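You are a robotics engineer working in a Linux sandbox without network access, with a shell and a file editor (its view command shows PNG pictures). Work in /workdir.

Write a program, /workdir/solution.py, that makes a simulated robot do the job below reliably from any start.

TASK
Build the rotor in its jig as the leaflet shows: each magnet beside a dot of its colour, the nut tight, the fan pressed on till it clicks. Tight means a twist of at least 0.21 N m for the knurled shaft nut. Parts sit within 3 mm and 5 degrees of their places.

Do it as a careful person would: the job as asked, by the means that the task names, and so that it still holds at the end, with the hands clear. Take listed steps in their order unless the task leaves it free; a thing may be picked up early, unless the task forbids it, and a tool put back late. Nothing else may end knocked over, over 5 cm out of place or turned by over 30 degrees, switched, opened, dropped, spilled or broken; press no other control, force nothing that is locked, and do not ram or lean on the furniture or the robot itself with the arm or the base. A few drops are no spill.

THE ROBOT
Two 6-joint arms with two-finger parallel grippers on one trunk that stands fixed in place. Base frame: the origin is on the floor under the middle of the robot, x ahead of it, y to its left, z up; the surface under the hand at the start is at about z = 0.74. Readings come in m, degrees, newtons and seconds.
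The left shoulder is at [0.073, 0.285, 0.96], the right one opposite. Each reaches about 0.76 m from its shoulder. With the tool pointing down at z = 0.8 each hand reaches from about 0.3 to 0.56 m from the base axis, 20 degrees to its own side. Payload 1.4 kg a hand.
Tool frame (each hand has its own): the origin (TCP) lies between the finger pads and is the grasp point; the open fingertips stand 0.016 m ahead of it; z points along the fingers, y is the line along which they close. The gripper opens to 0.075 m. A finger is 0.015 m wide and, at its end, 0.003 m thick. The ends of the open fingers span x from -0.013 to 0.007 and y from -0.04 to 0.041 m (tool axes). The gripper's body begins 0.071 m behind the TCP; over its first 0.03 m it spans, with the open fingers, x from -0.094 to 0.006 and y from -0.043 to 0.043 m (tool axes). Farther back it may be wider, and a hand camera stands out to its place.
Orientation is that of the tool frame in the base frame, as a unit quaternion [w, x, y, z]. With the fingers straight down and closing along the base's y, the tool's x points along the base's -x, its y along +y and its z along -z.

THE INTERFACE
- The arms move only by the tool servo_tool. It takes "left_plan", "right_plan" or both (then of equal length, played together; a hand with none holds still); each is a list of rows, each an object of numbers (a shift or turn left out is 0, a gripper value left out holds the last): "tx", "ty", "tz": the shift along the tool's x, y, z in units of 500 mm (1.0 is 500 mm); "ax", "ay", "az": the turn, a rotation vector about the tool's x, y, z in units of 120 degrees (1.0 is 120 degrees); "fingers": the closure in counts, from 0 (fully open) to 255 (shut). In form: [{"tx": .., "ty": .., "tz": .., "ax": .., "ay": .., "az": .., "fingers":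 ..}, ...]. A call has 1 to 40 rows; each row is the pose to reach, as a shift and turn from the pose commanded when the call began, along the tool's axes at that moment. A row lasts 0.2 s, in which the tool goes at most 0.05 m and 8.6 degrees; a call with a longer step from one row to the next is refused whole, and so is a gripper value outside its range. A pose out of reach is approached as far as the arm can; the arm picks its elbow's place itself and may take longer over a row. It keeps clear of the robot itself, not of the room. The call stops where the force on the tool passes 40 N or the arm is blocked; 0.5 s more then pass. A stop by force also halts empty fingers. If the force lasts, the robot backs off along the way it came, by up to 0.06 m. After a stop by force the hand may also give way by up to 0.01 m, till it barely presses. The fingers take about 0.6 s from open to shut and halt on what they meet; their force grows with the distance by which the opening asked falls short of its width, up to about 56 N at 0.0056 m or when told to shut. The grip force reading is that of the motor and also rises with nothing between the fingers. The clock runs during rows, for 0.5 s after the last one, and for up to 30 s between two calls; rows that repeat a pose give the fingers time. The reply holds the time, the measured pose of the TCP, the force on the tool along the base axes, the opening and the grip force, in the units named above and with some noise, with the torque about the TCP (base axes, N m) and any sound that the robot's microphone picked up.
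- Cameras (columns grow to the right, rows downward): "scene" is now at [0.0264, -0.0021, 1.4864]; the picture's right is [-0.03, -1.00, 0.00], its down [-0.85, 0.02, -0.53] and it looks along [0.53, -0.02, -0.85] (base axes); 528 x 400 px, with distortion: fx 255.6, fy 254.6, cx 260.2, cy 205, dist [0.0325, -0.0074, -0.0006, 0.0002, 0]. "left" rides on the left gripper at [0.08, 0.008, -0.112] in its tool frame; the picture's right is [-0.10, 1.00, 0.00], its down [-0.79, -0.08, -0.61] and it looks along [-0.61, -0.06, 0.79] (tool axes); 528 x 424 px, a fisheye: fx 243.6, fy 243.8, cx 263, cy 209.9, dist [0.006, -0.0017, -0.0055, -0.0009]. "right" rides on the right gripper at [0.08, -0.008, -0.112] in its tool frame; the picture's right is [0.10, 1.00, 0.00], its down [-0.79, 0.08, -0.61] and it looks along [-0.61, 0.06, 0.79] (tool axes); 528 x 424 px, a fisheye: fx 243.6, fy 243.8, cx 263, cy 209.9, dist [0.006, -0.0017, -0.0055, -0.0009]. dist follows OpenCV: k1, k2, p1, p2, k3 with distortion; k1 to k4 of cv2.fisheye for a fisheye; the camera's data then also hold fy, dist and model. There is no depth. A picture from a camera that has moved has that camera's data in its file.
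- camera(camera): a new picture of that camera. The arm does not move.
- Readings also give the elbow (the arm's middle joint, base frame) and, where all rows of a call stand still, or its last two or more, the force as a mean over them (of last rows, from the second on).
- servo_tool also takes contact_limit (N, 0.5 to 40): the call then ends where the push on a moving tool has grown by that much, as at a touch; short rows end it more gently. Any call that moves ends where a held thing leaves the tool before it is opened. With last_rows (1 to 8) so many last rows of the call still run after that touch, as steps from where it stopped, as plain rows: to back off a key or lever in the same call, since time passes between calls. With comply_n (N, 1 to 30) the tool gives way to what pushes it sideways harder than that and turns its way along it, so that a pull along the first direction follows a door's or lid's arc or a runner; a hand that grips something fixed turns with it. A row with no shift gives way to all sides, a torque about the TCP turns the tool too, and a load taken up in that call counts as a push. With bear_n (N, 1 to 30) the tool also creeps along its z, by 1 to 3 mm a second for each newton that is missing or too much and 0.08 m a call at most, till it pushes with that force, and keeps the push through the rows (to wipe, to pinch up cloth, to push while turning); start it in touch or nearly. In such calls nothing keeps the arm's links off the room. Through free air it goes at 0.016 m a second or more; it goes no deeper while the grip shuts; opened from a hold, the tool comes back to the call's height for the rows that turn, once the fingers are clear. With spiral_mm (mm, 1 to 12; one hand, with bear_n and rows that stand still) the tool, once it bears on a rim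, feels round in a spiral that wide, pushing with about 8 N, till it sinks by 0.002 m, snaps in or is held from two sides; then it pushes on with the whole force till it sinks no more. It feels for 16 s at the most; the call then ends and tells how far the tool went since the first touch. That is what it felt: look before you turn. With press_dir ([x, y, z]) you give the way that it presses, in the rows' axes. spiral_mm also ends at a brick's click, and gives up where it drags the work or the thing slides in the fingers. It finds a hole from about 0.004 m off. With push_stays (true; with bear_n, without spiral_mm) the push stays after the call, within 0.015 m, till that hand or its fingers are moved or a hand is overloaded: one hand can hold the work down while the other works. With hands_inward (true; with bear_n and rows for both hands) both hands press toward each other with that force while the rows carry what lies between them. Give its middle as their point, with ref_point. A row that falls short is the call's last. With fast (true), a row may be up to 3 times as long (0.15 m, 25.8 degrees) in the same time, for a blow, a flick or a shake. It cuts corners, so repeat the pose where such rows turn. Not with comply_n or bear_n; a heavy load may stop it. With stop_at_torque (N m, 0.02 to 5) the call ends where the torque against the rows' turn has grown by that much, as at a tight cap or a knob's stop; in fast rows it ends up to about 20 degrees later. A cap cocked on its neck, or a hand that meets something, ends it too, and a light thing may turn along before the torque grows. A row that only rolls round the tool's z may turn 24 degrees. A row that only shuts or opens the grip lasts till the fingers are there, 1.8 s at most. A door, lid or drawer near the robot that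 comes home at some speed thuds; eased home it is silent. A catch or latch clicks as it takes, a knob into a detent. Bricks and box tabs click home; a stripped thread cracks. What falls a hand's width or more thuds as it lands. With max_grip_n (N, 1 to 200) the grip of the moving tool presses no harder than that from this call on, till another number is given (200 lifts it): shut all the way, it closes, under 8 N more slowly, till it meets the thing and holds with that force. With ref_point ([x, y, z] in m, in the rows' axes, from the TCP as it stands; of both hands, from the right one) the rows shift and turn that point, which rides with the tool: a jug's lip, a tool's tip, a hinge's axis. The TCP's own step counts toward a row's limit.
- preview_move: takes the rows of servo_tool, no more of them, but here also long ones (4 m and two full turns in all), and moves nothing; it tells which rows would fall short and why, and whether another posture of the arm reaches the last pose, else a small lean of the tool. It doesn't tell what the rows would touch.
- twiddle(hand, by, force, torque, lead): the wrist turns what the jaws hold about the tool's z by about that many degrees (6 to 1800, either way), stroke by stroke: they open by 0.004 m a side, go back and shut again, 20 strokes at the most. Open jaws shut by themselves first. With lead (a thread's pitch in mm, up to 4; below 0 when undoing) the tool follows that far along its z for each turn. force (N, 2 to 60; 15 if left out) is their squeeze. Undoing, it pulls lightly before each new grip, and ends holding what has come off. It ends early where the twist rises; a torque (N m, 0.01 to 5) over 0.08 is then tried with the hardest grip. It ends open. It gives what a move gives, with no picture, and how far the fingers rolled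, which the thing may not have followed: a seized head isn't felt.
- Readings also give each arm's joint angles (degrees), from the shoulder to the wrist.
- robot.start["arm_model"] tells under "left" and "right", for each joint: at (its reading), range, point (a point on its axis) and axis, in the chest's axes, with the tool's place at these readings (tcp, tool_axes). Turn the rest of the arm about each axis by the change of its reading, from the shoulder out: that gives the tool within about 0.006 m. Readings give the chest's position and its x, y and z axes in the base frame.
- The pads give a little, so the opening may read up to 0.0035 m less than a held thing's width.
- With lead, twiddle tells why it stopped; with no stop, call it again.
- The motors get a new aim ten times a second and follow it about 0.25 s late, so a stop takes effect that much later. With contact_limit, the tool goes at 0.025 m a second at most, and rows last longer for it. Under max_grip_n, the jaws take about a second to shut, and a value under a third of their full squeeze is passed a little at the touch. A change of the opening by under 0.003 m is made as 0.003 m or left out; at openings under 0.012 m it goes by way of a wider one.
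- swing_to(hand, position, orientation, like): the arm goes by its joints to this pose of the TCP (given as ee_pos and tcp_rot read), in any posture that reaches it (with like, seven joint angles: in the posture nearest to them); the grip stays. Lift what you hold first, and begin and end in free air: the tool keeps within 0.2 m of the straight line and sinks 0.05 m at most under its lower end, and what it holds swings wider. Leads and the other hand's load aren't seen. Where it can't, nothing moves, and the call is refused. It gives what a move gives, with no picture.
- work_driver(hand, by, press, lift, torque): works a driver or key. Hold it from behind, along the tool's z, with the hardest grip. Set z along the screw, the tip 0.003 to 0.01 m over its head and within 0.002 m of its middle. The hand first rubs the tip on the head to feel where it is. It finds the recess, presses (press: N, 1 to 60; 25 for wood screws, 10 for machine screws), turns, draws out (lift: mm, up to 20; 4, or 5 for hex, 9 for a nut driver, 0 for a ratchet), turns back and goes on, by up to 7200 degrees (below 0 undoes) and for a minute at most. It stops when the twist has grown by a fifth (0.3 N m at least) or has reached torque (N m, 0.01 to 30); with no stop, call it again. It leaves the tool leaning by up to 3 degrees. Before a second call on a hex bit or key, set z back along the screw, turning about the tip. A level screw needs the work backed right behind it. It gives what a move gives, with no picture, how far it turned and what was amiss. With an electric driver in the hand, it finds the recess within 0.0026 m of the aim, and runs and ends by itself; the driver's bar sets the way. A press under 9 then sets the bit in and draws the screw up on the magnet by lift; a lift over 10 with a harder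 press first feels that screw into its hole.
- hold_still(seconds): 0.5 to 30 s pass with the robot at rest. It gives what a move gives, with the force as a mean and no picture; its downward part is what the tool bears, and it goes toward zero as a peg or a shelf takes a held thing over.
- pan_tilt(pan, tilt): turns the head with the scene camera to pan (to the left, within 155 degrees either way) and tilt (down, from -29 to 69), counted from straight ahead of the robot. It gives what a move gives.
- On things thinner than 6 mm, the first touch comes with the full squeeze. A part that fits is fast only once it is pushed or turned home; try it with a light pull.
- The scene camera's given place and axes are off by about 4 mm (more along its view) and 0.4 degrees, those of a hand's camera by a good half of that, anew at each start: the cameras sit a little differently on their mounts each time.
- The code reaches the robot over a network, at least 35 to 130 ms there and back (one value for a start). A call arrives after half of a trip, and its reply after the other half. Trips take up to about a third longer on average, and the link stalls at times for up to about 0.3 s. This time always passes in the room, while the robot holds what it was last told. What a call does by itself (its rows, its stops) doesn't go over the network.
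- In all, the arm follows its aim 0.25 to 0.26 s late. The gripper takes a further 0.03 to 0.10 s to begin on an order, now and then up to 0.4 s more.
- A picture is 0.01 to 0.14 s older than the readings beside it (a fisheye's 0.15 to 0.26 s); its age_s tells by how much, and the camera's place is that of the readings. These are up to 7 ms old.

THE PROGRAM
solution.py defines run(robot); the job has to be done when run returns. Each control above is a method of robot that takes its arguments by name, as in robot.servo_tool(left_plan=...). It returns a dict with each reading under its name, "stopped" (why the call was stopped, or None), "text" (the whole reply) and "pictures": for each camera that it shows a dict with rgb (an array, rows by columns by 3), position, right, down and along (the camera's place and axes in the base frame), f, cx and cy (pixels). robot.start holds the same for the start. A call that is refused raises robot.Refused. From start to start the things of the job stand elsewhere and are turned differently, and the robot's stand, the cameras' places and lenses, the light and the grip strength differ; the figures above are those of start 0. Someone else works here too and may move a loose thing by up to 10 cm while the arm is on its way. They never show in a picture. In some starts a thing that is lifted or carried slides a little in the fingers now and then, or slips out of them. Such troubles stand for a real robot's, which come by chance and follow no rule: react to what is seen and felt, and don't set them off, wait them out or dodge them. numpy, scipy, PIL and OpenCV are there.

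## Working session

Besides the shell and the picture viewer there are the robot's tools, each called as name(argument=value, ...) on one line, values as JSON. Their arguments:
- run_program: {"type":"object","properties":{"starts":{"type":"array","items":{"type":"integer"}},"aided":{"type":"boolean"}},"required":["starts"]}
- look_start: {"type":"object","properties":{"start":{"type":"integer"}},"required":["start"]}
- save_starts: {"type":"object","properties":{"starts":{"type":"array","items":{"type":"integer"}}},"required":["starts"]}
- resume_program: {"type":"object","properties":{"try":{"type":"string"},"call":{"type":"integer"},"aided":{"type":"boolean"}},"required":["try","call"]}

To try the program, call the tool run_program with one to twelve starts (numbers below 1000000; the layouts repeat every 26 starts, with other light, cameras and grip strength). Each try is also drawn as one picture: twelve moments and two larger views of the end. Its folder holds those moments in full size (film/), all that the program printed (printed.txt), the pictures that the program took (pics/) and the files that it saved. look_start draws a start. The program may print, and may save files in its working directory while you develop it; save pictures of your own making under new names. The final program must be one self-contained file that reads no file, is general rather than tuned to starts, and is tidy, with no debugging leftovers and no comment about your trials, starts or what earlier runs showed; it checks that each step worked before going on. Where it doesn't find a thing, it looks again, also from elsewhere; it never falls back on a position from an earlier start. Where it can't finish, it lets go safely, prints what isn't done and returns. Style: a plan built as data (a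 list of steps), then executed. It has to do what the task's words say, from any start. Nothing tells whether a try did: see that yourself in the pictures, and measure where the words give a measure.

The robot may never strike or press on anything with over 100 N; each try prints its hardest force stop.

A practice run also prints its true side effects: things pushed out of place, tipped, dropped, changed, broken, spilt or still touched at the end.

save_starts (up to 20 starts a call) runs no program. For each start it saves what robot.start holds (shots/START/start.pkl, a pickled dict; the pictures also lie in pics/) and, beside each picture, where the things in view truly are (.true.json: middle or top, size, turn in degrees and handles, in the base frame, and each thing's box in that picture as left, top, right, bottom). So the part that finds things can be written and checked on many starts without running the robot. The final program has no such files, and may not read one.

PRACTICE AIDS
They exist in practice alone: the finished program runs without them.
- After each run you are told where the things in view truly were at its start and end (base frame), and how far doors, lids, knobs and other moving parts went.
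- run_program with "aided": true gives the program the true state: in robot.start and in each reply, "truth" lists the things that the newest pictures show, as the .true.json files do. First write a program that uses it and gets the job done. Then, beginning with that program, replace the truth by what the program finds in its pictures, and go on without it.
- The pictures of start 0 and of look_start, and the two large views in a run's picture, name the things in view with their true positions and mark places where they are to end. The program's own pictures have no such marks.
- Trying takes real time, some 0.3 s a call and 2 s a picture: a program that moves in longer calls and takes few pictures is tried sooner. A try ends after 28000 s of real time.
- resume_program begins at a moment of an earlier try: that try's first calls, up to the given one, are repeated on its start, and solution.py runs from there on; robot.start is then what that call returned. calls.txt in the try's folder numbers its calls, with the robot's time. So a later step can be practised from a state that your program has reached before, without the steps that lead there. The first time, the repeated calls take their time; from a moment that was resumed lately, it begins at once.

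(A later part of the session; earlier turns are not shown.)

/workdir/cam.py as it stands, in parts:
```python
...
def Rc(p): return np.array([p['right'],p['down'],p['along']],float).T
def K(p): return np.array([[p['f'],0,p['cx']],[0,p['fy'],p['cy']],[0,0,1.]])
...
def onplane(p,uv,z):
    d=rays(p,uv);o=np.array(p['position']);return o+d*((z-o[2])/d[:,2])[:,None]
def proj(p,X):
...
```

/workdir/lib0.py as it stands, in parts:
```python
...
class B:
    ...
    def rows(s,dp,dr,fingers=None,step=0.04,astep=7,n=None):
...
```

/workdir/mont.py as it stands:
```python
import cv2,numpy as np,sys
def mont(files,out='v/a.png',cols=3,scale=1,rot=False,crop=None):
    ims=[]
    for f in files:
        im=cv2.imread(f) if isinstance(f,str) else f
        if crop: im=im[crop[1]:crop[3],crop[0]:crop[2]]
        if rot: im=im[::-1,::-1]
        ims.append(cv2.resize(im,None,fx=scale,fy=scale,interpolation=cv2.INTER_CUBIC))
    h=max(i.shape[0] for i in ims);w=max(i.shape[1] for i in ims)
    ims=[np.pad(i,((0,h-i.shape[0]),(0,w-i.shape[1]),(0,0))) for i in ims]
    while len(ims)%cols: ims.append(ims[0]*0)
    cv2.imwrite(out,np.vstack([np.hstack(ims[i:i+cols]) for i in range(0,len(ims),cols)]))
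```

View /workdir/v/a.png

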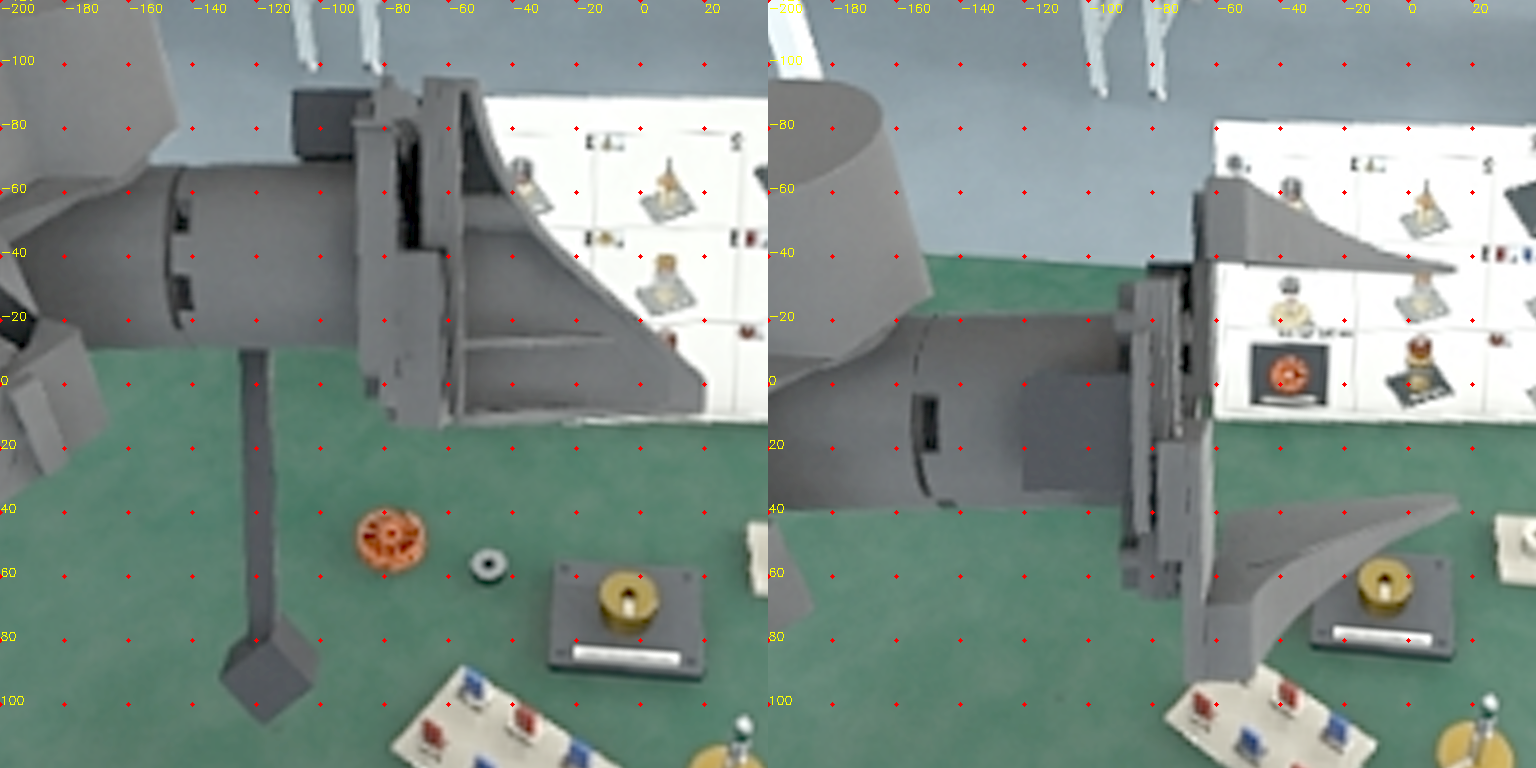

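View /workdir/v/b.png

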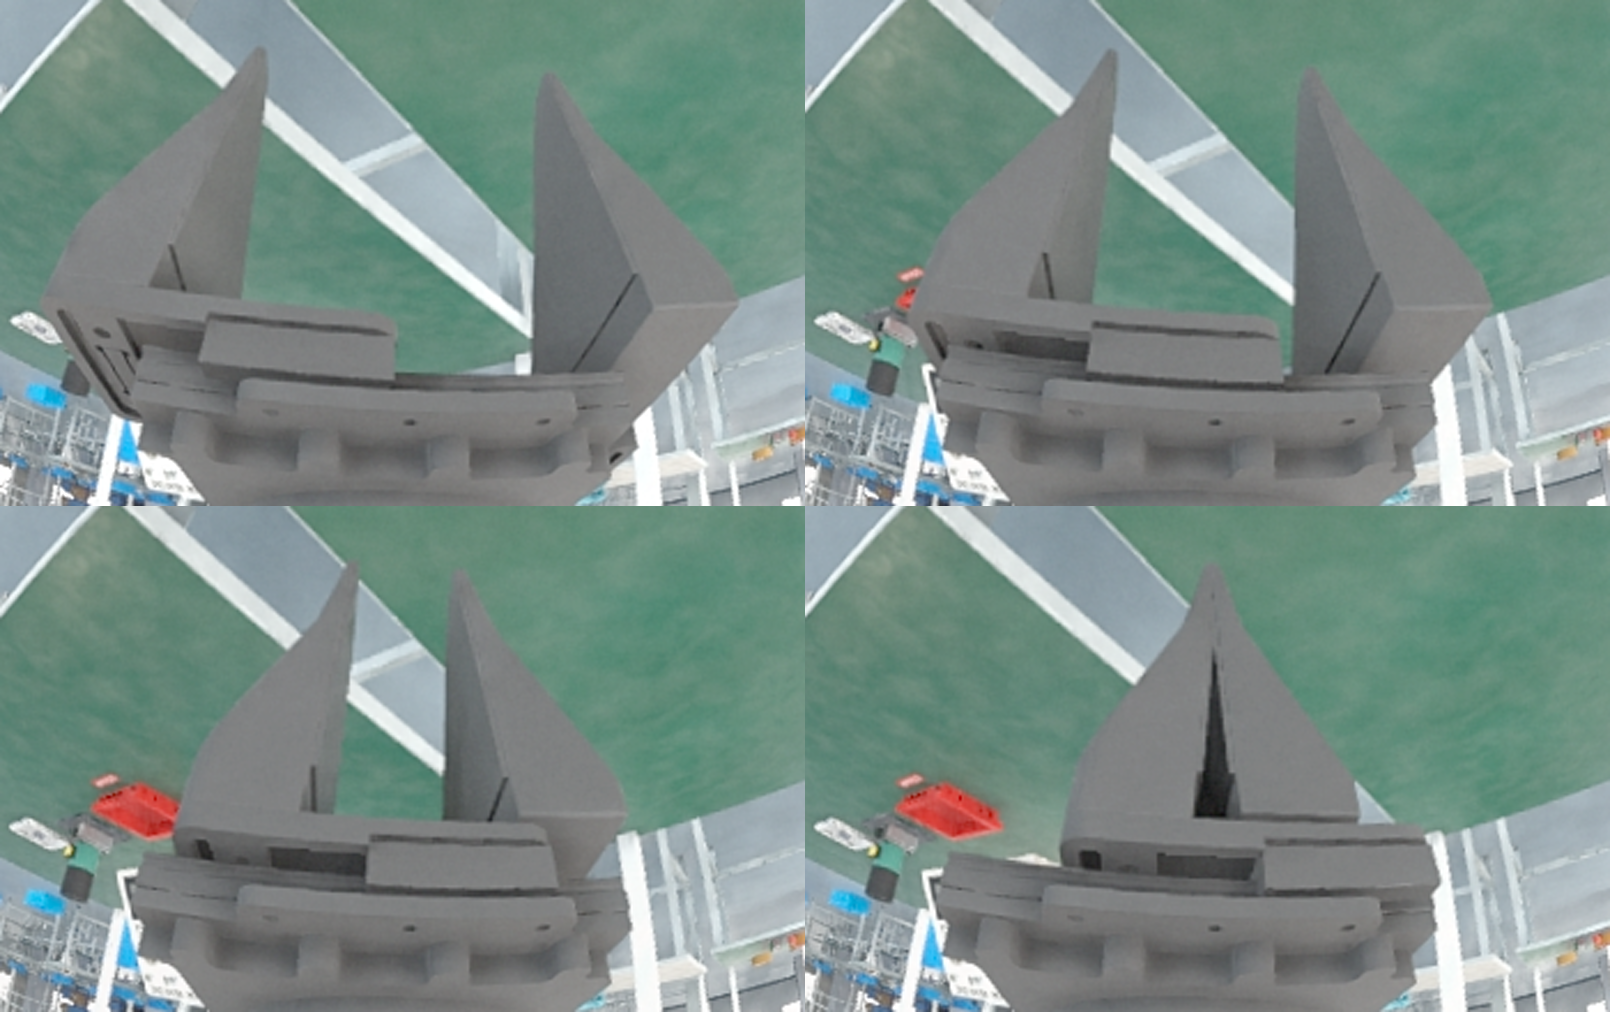

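```bash
cd /workdir; cat > truth.py <<'E'
import json,numpy as np
def things(s):
    T={}
    for c in ['scene','right','left']:
        for t in json.load(open(f'/workdir/shots/{s}/pics/000_{c}.true.json'))['things']:
            T[(t['name'],tuple(t['centre']))]=t
    return list(T.values())
if __name__=='__main__':
    L=[]
    for s in range(26):
        T=things(s); H=[t for t in T if t['name']=='magnet holder']
        if not H: continue
        h=H[0];a=np.radians(h['yaw']);R=np.array([[np.cos(a),np.sin(a)],[-np.sin(a),np.cos(a)]])
        M=[(*(R@(np.array(t['centre'][:2])-h['centre'][:2])*1e3),t['name'][0],t['yaw']-h['yaw']) for t in T if t['name'].endswith('magnet')]
        M.sort(key=lambda m:(m[1]>0,m[0])); print(s,''.join(m[2] for m in M),[m[3] for m in M],end='; ')
        if len(M)==6: L.append([m[:2] for m in M])
    print(np.mean(L,0).round(2),np.std(L,0).round(2))
E
python3 truth.py
python3 -c "
from mont import *
import pickle
m,D=pickle.load(open('runs/008_start6/data.pkl','rb'))
g=[d[2]['rgb'][::-1,::-1,::-1] for d in D if d[0]=='jig']
mont([g[i] for i in (0,3,5,8,12,17,23,28,33)],cols=3)
"
```

```text
0 rbrbrb [0.0, 0.0, 0.0, 0.0, 0.0, 0.0]; 1 rbrbrb [0.0, 0.0, 0.0, 0.0, 0.0, 0.0]; 2 rbrbrb [0.0, 0.0, 0.0, 0.0, 0.0, 0.0]; 3 rbrbrb [0.0, 0.0, 0.0, 0.0, 0.0, 0.0]; 4 rbrbrb [0.0, 0.0, 0.0, 0.0, 0.0, 0.0]; 5 rbrbrb [0.0, 0.0, 0.0, 0.0, 0.0, 0.0]; 6 rbrbrb [0.0, 0.0, 0.0, 0.0, 0.0, 0.0]; 7 rbrbrb [0.0, 0.0, 0.0, 0.0, 0.0, 0.0]; 8 rbrbrb [0.0, 0.0, 0.0, 0.0, 0.0, 0.0]; 9 rbrbrb [0.0, 0.0, 0.0, 0.0, 0.0, 0.0]; 10 rbrbrb [0.0, 0.0, 0.0, 0.0, 0.0, 0.0]; 11 rbrbrb [0.0, 0.0, 0.0, 0.0, 0.0, 0.0]; 12 rbrbrb [0.0, 0.0, 0.0, 0.0, 0.0, 0.0]; 13 rbrbrb [0.0, 0.0, 0.0, 0.0, 0.0, 0.0]; 14 rbrbrb [0.0, 0.0, 0.0, 0.0, 0.0, 0.0]; 15 rbrbrb [0.0, 0.0, 0.0, 0.0, 0.0, 0.0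]; 16 rbrbrb [0.0, 0.0, 0.0, 0.0, 0.0, 0.0]; 17 rbrbrb [0.0, 0.0, 0.0, 0.0, 0.0, 0.0]; 18 rbrbrb [0.0, 0.0, 0.0, 0.0, 0.0, 0.0]; 19 rbrbrb [0.0, 0.0, 0.0, 0.0, 0.0, 0.0]; 20 rbrbrb [0.0, 0.0, 0.0, 0.0, 0.0, 0.0]; 21 rbrbrb [0.0, 0.0, 0.0, 0.0, 0.0, 0.0]; 22 rbrbrb [0.0, 0.0, 0.0, 0.0, 0.0, 0.0]; 24 rbrbrb [0.0, 0.0, 0.0, 0.0, 0.0, 0.0]; 25 rbrbrb [0.0, 0.0, 0.0, 0.0, 0.0, 0.0]; [[-4.703e+01 -2.401e+01]
 [-1.000e-02 -2.392e+01]
 [ 4.698e+01 -2.392e+01]
 [-4.700e+01  2.389e+01]
 [-1.000e-02  2.407e+01]
 [ 4.688e+01  2.401e+01]] [[0.3  0.43]
 [0.39 0.35]
 [0.28 0.48]
 [0.4  0.42]
 [0.32 0.42]
 [0.43 0.47]]
```

View /workdir/v/a.png

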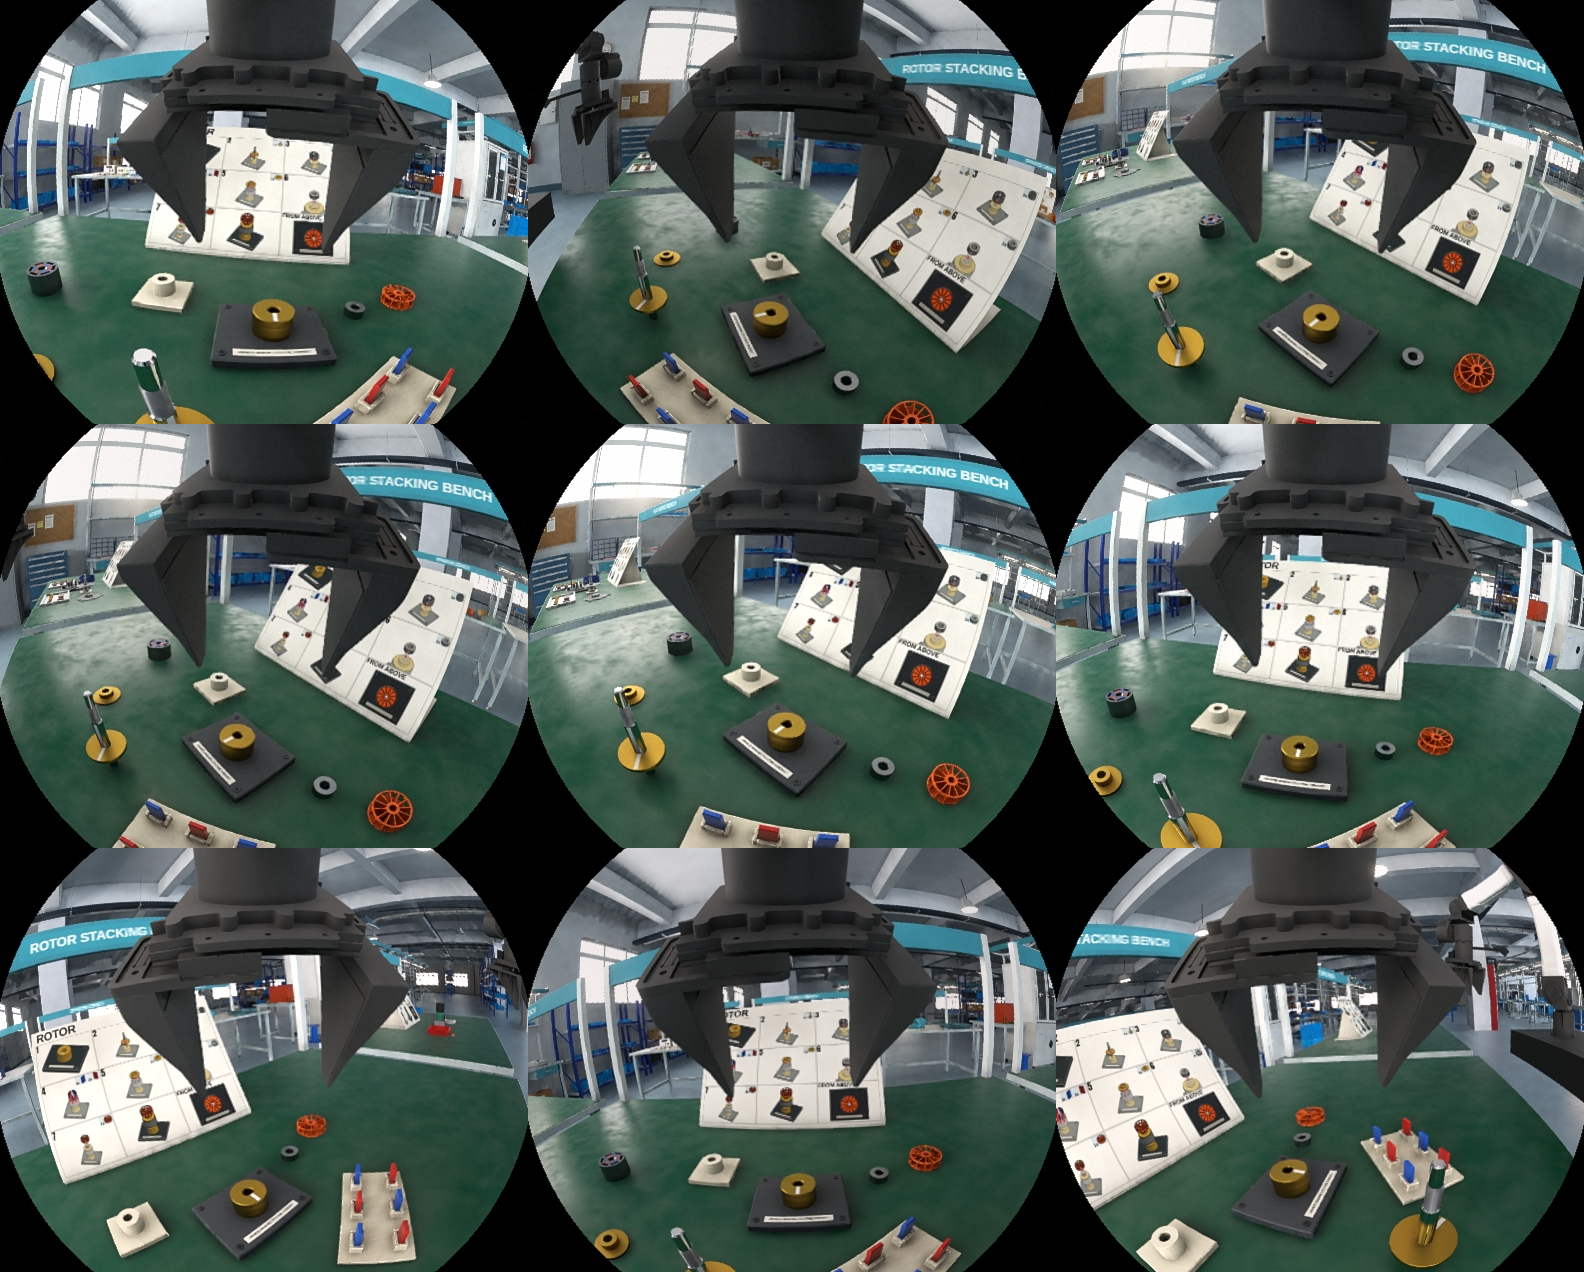

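```bash
cd /workdir; cat > vis.py <<'E'
import numpy as np, cv2
from scipy.spatial.transform import Rotation as Rot
from cam import *
def rz(a): c,s=np.cos(a),np.sin(a); return np.array([[c,-s,0],[s,c,0],[0,0,1.]])
def unit(v): return v/(np.linalg.norm(v,axis=-1,keepdims=True)+1e-12)
def pose(p,R=np.eye(3)): T=np.eye(4);T[:3,:3]=R;T[:3,3]=p;return T
COL=dict(table=(42,84,62),plate=(58,58,62),plate_s=(30,32,36),brass=(140,110,35),brass_s=(75,62,15),white=(205,200,195),hole=(10,10,8),
  ivory=(195,188,170),ivory_s=(150,148,130),red=(165,40,40),blue=(45,70,160),iron=(80,80,88),iron_s=(25,42,36),steel=(115,118,125),steel_s=(35,55,48),orange=(190,75,30),orange_s=(130,50,18),
  thread=(100,105,110),chrome=(30,65,48),finger=(52,50,48),tip=(150,150,155))
CI={k:i for i,k in enumerate(COL)}
W=np.array([[.25,.35,.15],[1,-1,0],[.4,.4,-.8]])
def feat(rgb): return np.log(np.asarray(rgb,np.float32)+14)@W.T.astype(np.float32)
class Solid:
    def __init__(s,size,z0,z1,top,side=None,x=0,y=0,yaw=0,edges=True):
        s.round=np.isscalar(size); s.size=np.array(size)/1e3; s.z0=z0/1e3; s.z1=z1/1e3
        s.flat=side is None; s.col=(CI[side or top],CI[top]); s.c=np.array([x,y,0])/1e3; s.R=rz(np.radians(yaw)); s.use=edges
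    def hit(s,o,d):
        o=(o-s.c)@s.R; d=d@s.R+1e-12
        a,b=(s.z0-o[2])/d[:,2],(s.z1-o[2])/d[:,2]; n0,f0=np.minimum(a,b),np.maximum(a,b)
        if s.round:
            A=d[:,0]**2+d[:,1]**2;B=(d[:,:2]@o[:2])/A;q=B*B-(o[:2]@o[:2]-s.size**2)/A
            r=np.sqrt(np.maximum(q,0));n1,f1=np.where(q>0,-B-r,np.inf),-B+r
        else:
            a,b=(-s.size-o[:2])/d[:,:2],(s.size-o[:2])/d[:,:2];n1,f1=np.minimum(a,b).max(1),np.maximum(a,b).min(1)
        n=np.maximum(n0,n1)
        return np.where((n<np.minimum(f0,f1))&(n>0),n,np.inf),np.where(n0>n1,s.col[1],s.col[0])
    def edges(s,eye,step):
        e=(eye-s.c)@s.R;P=[];T=[]
        def line(a,b):
            a,b=np.array(a),np.array(b);L=np.linalg.norm(b-a);n=int(L/step+.61)
            if n: P.append(a+(b-a)*((np.arange(n)+1.)/(n+1))[:,None]);T.append(np.tile((b-a)/L,(n,1)))
        zs=(s.z1,) if s.flat else (s.z0,s.z1)
        if s.round:
            n=max(8,int(2*np.pi*s.size/step+.37));a=np.arange(n)*2*np.pi/n
            for z in zs: P.append(np.c_[s.size*np.cos(a),s.size*np.sin(a),np.full(n,z)]);T.append(np.c_[-np.sin(a),np.cos(a),0*a])
            D=np.hypot(*e[:2])
            cs=[s.size*np.array([np.cos(t),np.sin(t)]) for t in np.arctan2(e[1],e[0])+np.array([1,-1])*np.arccos(min(1,s.size/D))]
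        else:
            cs=[s.size*k for k in ((1,1),(-1,1),(-1,-1),(1,-1))]
            for z in zs:
                for i in range(4): line([*cs[i],z],[*cs[i-1],z])
        if not s.flat:
            for c in cs: line([*c,s.z0],[*c,s.z1])
        if not P: return np.zeros((0,3)),np.zeros((0,3))
        return np.vstack(P)@s.R.T+s.c,np.vstack(T)@s.R.T
DIM=dict(jx=48,jy=62,jh=10,jr=24,jb=38,jhole=6.5,lx=-36,lhx=6,lhy=40,jm0=5,jm1=22,jmw=2.5,
  sb=8,sr=12,sh=6.5,hb=5,px=11,py=5.5,c0=25,c1=29,th0=72,th1=94,tr=5,sm0=7,sm1=26,smw=2,
  cs=21.5,csx=3.2,csy=9,cd=13,cdr=3.3,chole=6.5,cm=7.5,cmx=1.5,cmy=4,rt=4,rr=14,rhole=6.5,nhole=6,fr=27,fhub=9)
def models(D):
    class d: pass
    d.__dict__; g=lambda k:D[k]
    dec=lambda size,z,c,**k:Solid(size,z,z+.02,c,**k)
    M={}
    M['jig']=[Solid((g('jx'),g('jy')),0,g('jh'),'plate','plate_s'),Solid(g('jr'),g('jh'),g('jb'),'brass','brass_s'),dec(g('jhole'),g('jb'),'hole'),
       dec(((g('jm1')-g('jm0'))/2,g('jmw')),g('jb')+.02,'white',x=-(g('jm0')+g('jm1'))/2),dec((g('lhx'),g('lhy')),g('jh'),'white',x=g('lx'))]
    M['stand']=[Solid((35,35),0,g('sb'),'ivory','ivory_s'),Solid(g('sr'),g('sb'),28,'ivory','ivory_s'),dec(g('sh'),28,'hole')]
    M['holder']=[Solid((72,42),0,g('hb'),'ivory','ivory_s')]
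    for i,(x,y) in enumerate([(x,y) for y in(-24,24) for x in(-47,0,47)]):
        c='red' if i%2==0 else 'blue'
        M['holder']+=[Solid((g('px'),g('py')),g('hb'),15,'ivory','ivory_s',x=x,y=y,edges=False),Solid((8,2.5),5,37,c,c,x=x,y=y)]
    M['shaft']=[Solid(6,0,g('c0'),'chrome','chrome'),Solid(27,g('c0'),g('c1'),'brass','brass_s'),Solid(6,g('c1'),g('th0'),'chrome','chrome',edges=False),Solid(6,g('th0'),g('th1'),'thread','thread'),Solid(g('tr'),g('th1'),114,'tip','chrome'),
       dec((g('smw'),(g('sm1')-g('sm0'))/2),g('c1'),'white',y=-(g('sm0')+g('sm1'))/2)]
    M['core']=[Solid(28,0,32,'iron','iron_s'),dec(g('chole'),32,'hole'),dec((g('cmy'),g('cmx')),32.02,'white',y=-g('cm'))]
    for k in range(6):
        a=np.radians(270+60*k);u=np.array([np.cos(a),np.sin(a)])
        M['core']+=[dec((g('csx'),g('csy')),32,'hole',x=u[0]*g('cs'),y=u[1]*g('cs'),yaw=270+60*k),dec(g('cdr'),32,'red' if k%2==0 else 'blue',x=u[0]*g('cd'),y=u[1]*g('cd'))]
    M['ring']=[Solid(27,0,g('rt'),'brass','brass_s'),Solid(g('rr'),g('rt'),13,'brass','brass_s'),dec(g('rhole'),13,'hole')]
    M['nut']=[Solid(14,0,12,'steel','steel_s'),dec(g('nhole'),12,'hole')]
    M['fan']=[Solid(g('fr'),0,15,'orange','orange')]
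    return M
def cast(scene,o,d):
    t=np.where(d[:,2]<-1e-3,(0.74-o[2])/np.minimum(d[:,2],-1e-3),9.);c=np.zeros(len(d),int);who=np.full(len(d),-1)
    for k,(M,T) in enumerate(scene):
        ol=(o-T[:3,3])@T[:3,:3];dl=d@T[:3,:3]
        near=np.flatnonzero(np.linalg.norm(np.cross(dl,ol-[0,0,.03]),axis=1)<0.095)
        if not len(near): continue
        for s in M:
            tt,cc=s.hit(ol,dl[near]);m=tt<t[near]+1e-7;i=near[m];t[i]=tt[m];c[i]=cc[m];who[i]=k
    return t,c,who
def allsamples(scene,o,px=4):
    P=[];T=[];K=[]
    for k,(M,X) in enumerate(scene):
        ol=(o-X[:3,3])@X[:3,:3];step=np.round(np.linalg.norm(ol),2)*px/243
        for s in M:
            if not s.use: continue
            p,t=s.edges(ol,step);P.append(p@X[:3,:3].T+X[:3,3]);T.append(t@X[:3,:3].T);K.append(np.full(len(p),k))
    return np.vstack(P),np.vstack(T),np.concatenate(K)
def withpose(pic,C): return {**pic,'position':C[:3,3],'right':C[:3,0],'down':C[:3,1],'along':C[:3,2]}
def campose(pic): return pose(pic['position'],Rot.from_matrix(Rc(pic)).as_matrix())
def samples(scene,pic,mask=None,px=4):
    o=np.array(pic['position']);P,T,K=allsamples(scene,o,px);r=np.linalg.norm(P-o,axis=1);d=(P-o)/r[:,None];n=unit(np.cross(d,T))
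    t,_,_=cast(scene,o,d); ok=t>r-0.0012
    e=1.0/pic['f'];_,ca,wa=cast(scene,o,unit(d-e*n));_,cb,wb=cast(scene,o,unit(d+e*n))
    F=feat(list(COL.values()));dc=F[cb]-F[ca]
    uv=proj(pic,P);h,w=pic['rgb'].shape[:2]
    ok&=(np.linalg.norm(dc,axis=1)>0.15)&(uv[:,0]>3)&(uv[:,0]<w-4)&(uv[:,1]>3)&(uv[:,1]<h-4)&(np.hypot(uv[:,0]-pic['cx'],uv[:,1]-pic['cy'])<255)
    if mask is not None:
        i=np.flatnonzero(ok);ok[i]=~mask[uv[i,1].round().astype(int),uv[i,0].round().astype(int)]
    i=np.flatnonzero(ok)
    return dict(i=i,P=P[i],n=n[i],d=d[i],r=r[i],K=K[i],dc=dc[i],ca=ca[i],cb=cb[i])
def look(img,uv): 
    return cv2.remap(img,uv[...,0].astype(np.float32),uv[...,1].astype(np.float32),cv2.INTER_LINEAR,borderMode=cv2.BORDER_REPLICATE)
def match(g,dc):
    m=np.linalg.norm(dc,axis=-1);u=dc/m[...,None];a=(g*u).sum(-1);off=np.linalg.norm(g-a[...,None]*u,axis=-1)
    return np.maximum(a-0.7*off,0)/m
def search(S,pic,reach):
    s=np.arange(-reach-1.5,reach+1.51,.5)
    D=S['d'][:,None]+S['n'][:,None]*(s/pic['f'])[None,:,None]
    uv=proj(pic,D.reshape(-1,3)+pic['position']).reshape(len(D),-1,2)
    rgb=look(pic['rgb'].astype(np.float32),uv);F=feat(rgb)
    g=F[:,4:]-F[:,:-4];sc=match(g,S['dc'][:,None]);s2=s[2:-2]
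    pk=(sc[:,1:-1]>=sc[:,:-2])&(sc[:,1:-1]>sc[:,2:])
    val=np.where(pk,np.minimum(sc[:,1:-1],0.6)*np.exp(-.5*(s2[1:-1]/reach)**2),0);j=val.argmax(1)+1;i=np.arange(len(j));q=val.max(1)
    # sub-pixel: steepest change along the colour step found, in plain pixel values
    j0=j+2;step=rgb[i,j0+3]-rgb[i,j0-3];pr=(rgb*unit(step)[:,None]).sum(-1);gr=pr[:,2:]-pr[:,:-2]
    idx=np.clip(j0[:,None]-1+np.arange(-2,3),0,gr.shape[1]-1);k=idx[i,gr[i[:,None],idx].argmax(1)];k=np.clip(k,2,gr.shape[1]-3)
    wv=gr[i[:,None],k[:,None]+np.arange(-2,3)];wv=np.maximum(wv-0.3*wv[:,2:3],0)+1e-6
    off=s[k+1]+0.5*(wv*np.arange(-2,3)).sum(1)/wv.sum(1)
    return off,q,rgb[i,j0-3],rgb[i,j0+3]
def coarse_rot(S,pic,rng=8,blur=2.):
    F=cv2.GaussianBlur(feat(pic['rgb']),(0,0),blur);C=campose(pic);best=(-1,None)
    sub=slice(None,None,max(1,len(S['d'])//200));d,n,dc=S['d'][sub],S['n'][sub],S['dc'][sub]
    g=np.arange(-rng,rng+.1,0.75);V=np.radians([(a,b,c) for a in g for b in g for c in np.arange(-6,6.1,2)])@C[:3,:3].T
    Rs=Rot.from_rotvec(V).as_matrix();e=blur*1.2/pic['f']
    f=lambda x:look(F,proj(pic,np.einsum('kji,nj->kni',Rs,x).reshape(-1,3)+C[:3,3]).reshape(len(V),-1,2))
    sc=np.minimum(match(f(d+e*n)-f(d-e*n),dc[None]),.4).mean(1);k=sc.argmax()
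    return pose(C[:3,3],Rs[k]@C[:3,:3]),sc[k]
def moved(T,x): return pose(T[:3,3]+x[:3],Rot.from_rotvec(x[3:]).as_matrix()@T[:3,:3])
def jac(S,pic,centre): return np.c_[S['n'],np.cross(S['P']-centre,S['n'])]*(pic['f']/S['r'])[:,None]
def fitcam(scene,pic,C,mask=None,reaches=(8,5,3,2,2)):
    for reach in reaches:
        p=withpose(pic,C);S=samples(scene,p,mask);off,q,_,_=search(S,p,reach);J=-jac(S,p,C[:3,3]);x=np.zeros(6)
        for it in range(6):
            e=off-J@x;w=(q>.12)*q/(1+(e/(reach*.25))**2);H=J.T@(J*w[:,None])+np.diag([1e4]*3+[1e2]*3);x=np.linalg.solve(H,J.T@(w*off))
        C=moved(C,x)
    return C,np.mean((np.abs(e)<.7)&(q>.12)),len(e)
def overlay(scene,pic,scale=3,mask=None,px=3):
    S=samples(scene,pic,mask,px);im=cv2.resize((255*(pic['rgb']/255.)**.75).astype(np.uint8)[...,::-1],None,fx=scale,fy=scale,interpolation=cv2.INTER_CUBIC)
    for u in proj(pic,S['P']): cv2.circle(im,(int(round((u[0]+.5)*scale-.5)),int(round((u[1]+.5)*scale-.5))),1,(255,0,255),-1)
    return im
def handmask(pic,width=0.075):
    m=np.zeros(pic['rgb'].shape[:2],np.uint8)
    cv2.fillPoly(m,[np.array([(200,160),(212,165),(208,275),(315,290),(318,178),(332,175),(425,280),(370,424),(160,424),(100,280)])],1)
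    return cv2.dilate(m,np.ones((15,15)))>0
E
cat > cal1.py <<'E'
from vis import *
from mont import mont
m,D=pickle.load(open('runs/008_start6/data.pkl','rb'))
P0=dict(jig=(.58,.05,0),stand=(.655,.19,-90),holder=(.459,-.0365,-58),shaft=(.436,.118,-36),core=(.615,.381,30),ring=(.465,.276,0),nut=(.625,-.064,0),fan=(.647,-.15,0))
def mkscene(dim,P):
    M=models(dim); return [(M[k],pose([v[0],v[1],.74],rz(np.radians(v[2])))) for k,v in P.items()]
if __name__=='__main__':
    scene=mkscene(DIM,P0);out=[];ims=[]
    for d in D:
        if d[0]!='jig': continue
        pic=d[2];mask=handmask(pic);C0=campose(pic)
        C,sc=coarse_rot(samples(scene,pic,mask),pic)
        C,fr,n=fitcam(scene,pic,C,mask,(12,8,8,5,3,2,2))
        print(d[1],round(sc,2),round(fr,2),n,((C[:3,3]-C0[:3,3])*1e3).round(1),Rot.from_matrix(C[:3,:3]@C0[:3,:3].T).as_rotvec(degrees=True).round(2))
        out.append((d,C))
    pickle.dump(out,open('cal1.pkl','wb'))
    mont([overlay(scene,withpose(out[i][0][2],out[i][1]))[:620][::-1,::-1] for i in (5,33)],cols=1)
E
time python3 cal1.py
```

```text
right 0.23 0.48 756 [-3.8  2.  -0.3] [-1.   -1.76  0.36]
right 0.22 0.43 731 [-10.6  -0.3 -13.1] [-0.63 -4.18 -0.12]
right 0.19 0.29 730 [-11.9   0.   -7.8] [-0.76 -5.24 -0.65]
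right 0.25 0.46 639 [0.1 0.2 3.1] [-0.88 -1.98 -0.2 ]
right 0.21 0.41 657 [-11.5   3.4  -6.7] [-0.84 -3.75 -0.11]
right 0.26 0.44 674 [-0.8  1.3  0.4] [-0.84 -2.14 -0.05]
right 0.21 0.39 645 [ -9.9  -2.3 -12.1] [-0.67 -4.54 -0.04]
right 0.25 0.52 698 [-3.8  1.8 -0.2] [-1.03 -1.59  0.33]
right 0.26 0.45 658 [-1.   0.8  1.6] [-0.86 -2.08 -0.08]
right 0.24 0.37 712 [-13.   -0.9 -12.3] [-0.52 -4.63  0.13]
right 0.22 0.51 674 [-2.8  1.7 -0.3] [-0.83 -1.98  0.36]
right 0.23 0.42 737 [0.1 1.  2.3] [-0.94 -1.91 -0.1 ]
right 0.27 0.35 681 [-12.6   0.4 -12.5] [-0.61 -4.78  0.36]
right 0.24 0.44 683 [-1.1  0.4  1.4] [-0.93 -1.93 -0.25]
right 0.22 0.35 611 [-7.7 -0.5 -3.2] [-0.38 -2.84 -0.65]
right 0.22 0.39 680 [0.  0.1 3.4] [-0.82 -2.03 -0.35]
right 0.23 0.41 749 [-10.7   0.  -13.3] [-0.62 -4.29  0.13]
right 0.24 0.5 667 [-1.5  0.4  0.8] [-0.95 -1.73  0.05]
right 0.23 0.42 682 [-11.4   2.2 -12.1] [-0.9  -4.64 -0.16]
right 0.24 0.39 744 [ 2.9 -0.5  1.2] [-0.57 -1.58  0.23]
right 0.24 0.31 682 [-11.    0.6 -10.4] [-0.69 -5.07  0.39]
right 0.26 0.52 747 [-3.6  1.9 -0.7] [-1.1  -1.53  0.55]
left 0.3 0.56 568 [ 1.  -0.9  3.8] [ 1.59 -3.18 -2.15]
left 0.3 0.53 586 [0.6 1.7 2.6] [ 1.74 -2.77 -1.99]
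left 0.3 0.53 616 [-1.6  3.6  2.9] [ 2.02 -2.69 -1.99]
left 0.23 0.41 718 [-16.7   1.3 -13.3] [ 1.71 -5.   -2.94]
left 0.3 0.48 649 [2.1 0.9 2.6] [ 1.36 -3.28 -2.18]
left 0.29 0.55 582 [-1.1  2.7  3.4] [ 2.06 -2.84 -1.97]
left 0.22 0.52 645 [-6.1  0.8  0.2] [ 1.76 -1.93 -2.28]
left 0.27 0.52 634 [-5.1  0.3 -0.5] [ 1.5  -2.24 -2.36]
left 0.24 0.49 639 [-18.3   1.2 -16.6] [ 2.   -5.75 -2.35]
left 0.24 0.49 707 [-6.8 -0.2 -1.6] [ 1.52 -1.94 -2.54]
left 0.29 0.51 535 [1.6 0.1 2.6] [ 1.64 -2.88 -2.24]
left 0.29 0.39 638 [4.  5.2 3.7] [ 1.04 -3.47 -2.24]
left 0.26 0.46 668 [-16.7   1.5 -14.7] [ 1.81 -5.53 -2.59]
left 0.29 0.44 610 [2.8 0.4 3.6] [ 1.33 -3.17 -2.33]
left 0.3 0.54 617 [-1.3  4.1  3.1] [ 2.03 -2.8  -1.75]
left 0.29 0.4 571 [-0.2  2.3 -4.5] [ 0.12 -3.62 -1.15]
left 0.27 0.41 562 [3.8 1.1 5.1] [ 1.42 -4.08 -1.79]
left 0.29 0.4 573 [ 1.   2.7 -3.3] [-0.06 -4.01 -1.54]
left 0.29 0.48 633 [-0.2 -0.1  1.9] [ 1.38 -2.8  -2.54]
left 0.25 0.52 704 [-5.3  1.7  0.1] [ 1.86 -2.19 -2.23]
left 0.25 0.53 679 [-3.9  2.1  0.6] [ 1.67 -2.17 -2.22]
left 0.29 0.39 610 [-14.1   0.8 -11.3] [ 2.03 -6.11 -1.71]
real	0m16.867s
user	0m24.086s
sys	0m1.395s
```

View /workdir/v/a.png

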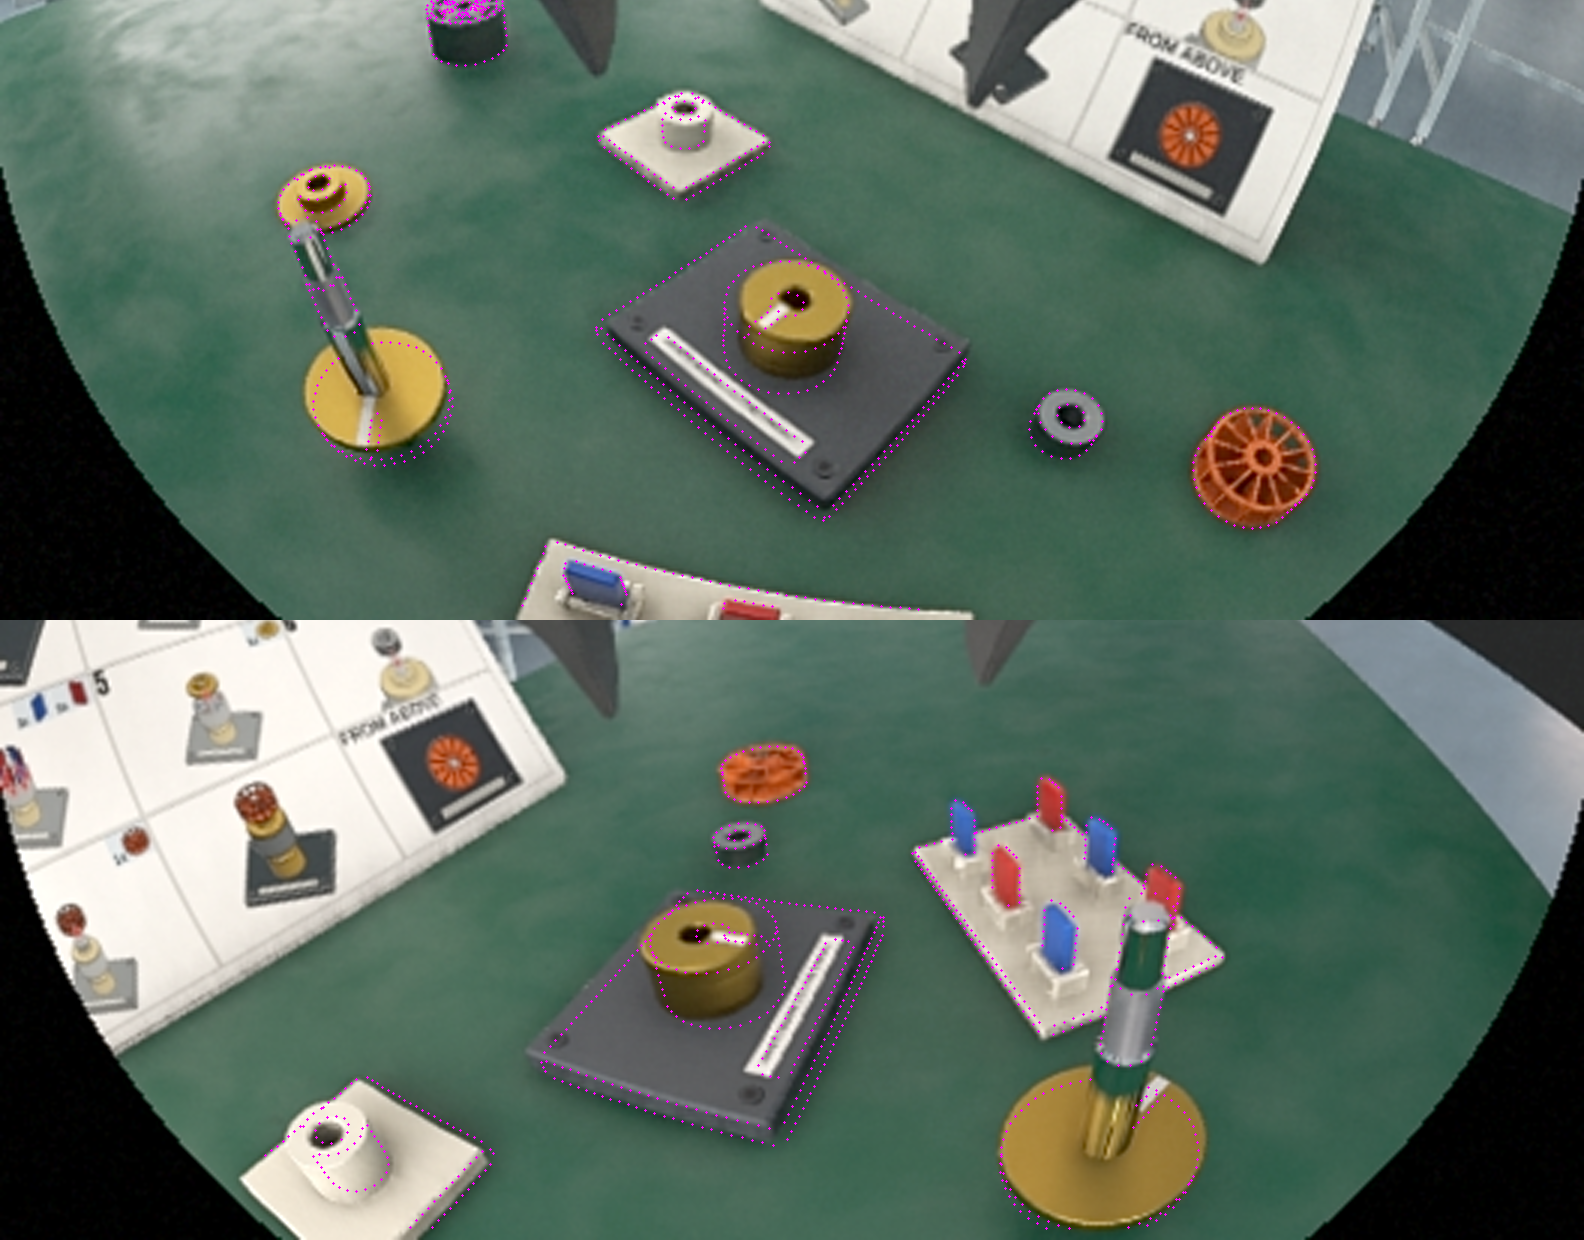

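```bash
cd /workdir; python3 - <<'E'
import re
s=open('vis.py').read()
s=s.replace("Solid((g('jx'),g('jy')),0,g('jh'),'plate','plate_s')","Solid((g('jx'),g('jy')),0,g('jh'),'plate','plate_s',x=g('jo'))").replace("DIM=dict(jx=48,jy=62,jh=10,jr=24,jb=38,","DIM=dict(jo=0,jx=45,jy=60,jh=10,jr=22,jb=38,").replace("c0=25,c1=29","c0=28,c1=32").replace("lx=-36,lhx=6,lhy=40","lx=-34,lhx=5,lhy=42")
open('vis.py','w').write(s)
E
cat > cal2.py <<'E'
from cal1 import *
import sys
def bundle(views,dim,P,free,prior,reaches,scenefn=mkscene,fixcam=False):
    keys=list(P); dim=dict(dim); P={k:np.array(v,float) for k,v in P.items()};P_={k:v.copy() for k,v in P.items()};d0=dict(dim)
    npar=len(free)+3*len(keys)
    for reach in reaches:
        scene=scenefn(dim,P); pert=[scenefn({**dim,k:dim[k]+1e-3},P) for k in free]; rows=[]; cols={}
        for v in views:
            pic=withpose(v['pic'],v['C']);S=samples(scene,pic,v['mask']);off,q,a,b=search(S,pic,reach)
            J=np.zeros((len(off),npar));o=v['C'][:3,3]
            for j,sc in enumerate(pert):
                Pp=allsamples(sc,o)[0]
                if j==0: n0=len(allsamples(scene,o)[0])
                if len(Pp)==n0: J[:,j]=((Pp[S['i']]-S['P'])*S['n']).sum(1)*pic['f']/S['r']/1e-3
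            for j,k in enumerate(keys):
                m=S['K']==j;Jo=jac(S,pic,scene[j][1][:3,3]);J[m,len(free)+3*j:len(free)+3*j+3]=Jo[m][:,[0,1,5]]*[1e-3,1e-3,np.pi/180]
            rows.append([off,q,J,-jac(S,pic,o),np.zeros(6),S,a,b])
        x=np.zeros(npar)
        sig=np.r_[[3.]*len(free),np.concatenate([prior[k] for k in keys])]
        x0=np.r_[[d0[k]-dim[k] for k in free],np.concatenate([(P_[k]-P[k])*[1e3,1e3,1] for k in keys])]
        for it in range(8):
            H=np.diag(30/sig**2);g=H@x0;st=[]
            for r in rows:
                off,q,J,Jc,xc=r[:5];e=off-J@x-Jc@xc;w=(q>.12)*q/(1+(e/(max(reach*.25,.4)*(3 if it<2 else 1)))**2)
                Hc=np.linalg.inv(Jc.T@(Jc*w[:,None])+np.eye(6));B=J.T@(Jc*w[:,None]);gc=Jc.T@(w*off)
                H+=J.T@(J*w[:,None])-B@Hc@B.T;g+=J.T@(w*off)-B@Hc@gc;st.append((Hc,B,gc))
            x=np.linalg.solve(H,g)
            for r,(Hc,B,gc) in zip(rows,st): r[4]=Hc@(gc-B.T@x)
        for j,k in enumerate(free): dim[k]+=x[j]
        for j,k in enumerate(keys): P[k]+=x[len(free)+3*j:len(free)+3*j+3]*[1e-3,1e-3,1]
        for v,r in zip(views,rows): v['C']=moved(v['C'],r[4])
        E=np.concatenate([r[0]-r[2]@x-r[3]@r[4] for r in rows]);Q=np.concatenate([r[1] for r in rows])
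        print(reach,'inl',np.mean((abs(E)<.7)&(Q>.12)).round(3),'med',np.median(abs(E[Q>.12])).round(3),flush=True)
    good=(abs(E)<.7)&(Q>.12);ca=np.concatenate([r[5]['ca'] for r in rows]);cb=np.concatenate([r[5]['cb'] for r in rows]);a=np.vstack([r[6] for r in rows]);b=np.vstack([r[7] for r in rows])
    for k,i in CI.items():
        c=np.vstack([a[ca==i],b[cb==i]])
        if len(c): print(k,len(c),np.median(c,0).round(),end='; ')
    print();print({k:round(float(v),2) for k,v in dim.items()});print({k:v.round(4).tolist() for k,v in P.items()})
    return dim,P
if __name__=='__main__':
    views=[dict(pic=d[2],C=C,mask=handmask(d[2]),d=d) for d,C in pickle.load(open('cal1.pkl','rb'))]
    prior={k:[.3,.3,.3] for k in P0};prior['jig']=[5,5,.05];prior['stand']=[.05,.05,.05]
    P0['jig']=(.583,.05,0)
    dim,P=bundle(views,DIM,P0,list(DIM),prior,(10,8,6,5,4,3,2,2))
    pickle.dump((views,dim,P),open('cal2.pkl','wb'))
    scene=mkscene(dim,P)
    mont([overlay(scene,withpose(views[i]['pic'],views[i]['C']))[:620][::-1,::-1] for i in (5,33)],cols=1)
E
time OMP_NUM_THREADS=1 OPENBLAS_NUM_THREADS=1 python3 cal2.py
```

```text
10 inl 0.738 med 0.314
8 inl 0.788 med 0.278
6 inl 0.79 med 0.272
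5 inl 0.791 med 0.269
4 inl 0.791 med 0.265
3 inl 0.787 med 0.262
2 inl 0.776 med 0.259
2 inl 0.776 med 0.259
table 14729 [40. 63. 49.]; plate 6980 [59. 61. 61.]; plate_s 3058 [21. 27. 26.]; brass 3774 [141. 117.  56.]; brass_s 2446 [50. 42. 15.]; white 2315 [220. 213. 203.]; hole 2877 [49. 48. 47.]; ivory 7384 [190. 182. 165.]; ivory_s 3101 [114. 112.  96.]; red 2242 [145.  56.  49.]; blue 2336 [ 55.  85. 140.]; iron 1444 [105. 108. 111.]; iron_s 691 [21. 33. 29.]; steel 1127 [110. 116. 115.]; steel_s 674 [17. 31. 24.]; orange 1164 [127.  71.  43.]; thread 721 [90. 98. 94.]; chrome 796 [27. 54. 39.]; tip 303 [158. 162. 160.]; 
{'jo': -0.29, 'jx': 49.67, 'jy': 60.0, 'jh': 10.62, 'jr': 21.48, 'jb': 37.24, 'jhole': 5.98, 'lx': -37.13, 'lhx': 4.74, 'lhy': 40.65, 'jm0': 5.42, 'jm1': 20.97, 'jmw': 2.22, 'sb': 7.28, 'sr': 15.7, 'sh': 6.46, 'hb': 4.06, 'px': 11.0, 'py': 5.5, 'c0': 28.87, 'c1': 36.74, 'th0': 73.08, 'th1': 95.74, 'tr': 4.71, 'sm0': 6.83, 'sm1': 26.3, 'smw': 2.07, 'cs': 20.7, 'csx': 2.85, 'csy': 8.55, 'cd': 12.59, 'cdr': 4.82, 'chole': 6.39, 'cm': 7.34, 'cmx': 1.72, 'cmy': 4.07, 'rt': 3.68, 'rr': 13.91, 'rhole': 6.61, 'nhole': 6.27, 'fr': 27.18, 'fhub': 9.0}
{'jig': [0.5852, 0.0498, 0.0008], 'stand': [0.655, 0.19, -90.0], 'holder': [0.4591, -0.0365, -58.1786], 'shaft': [0.436, 0.118, -36.0052], 'core': [0.615, 0.381, 30.0006], 'ring': [0.465, 0.276, -0.0], 'nut': [0.6249, -0.064, -0.0], 'fan': [0.647, -0.15, -0.0]}
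real	1m18.118s
user	1m17.811s
sys	0m0.220s
```

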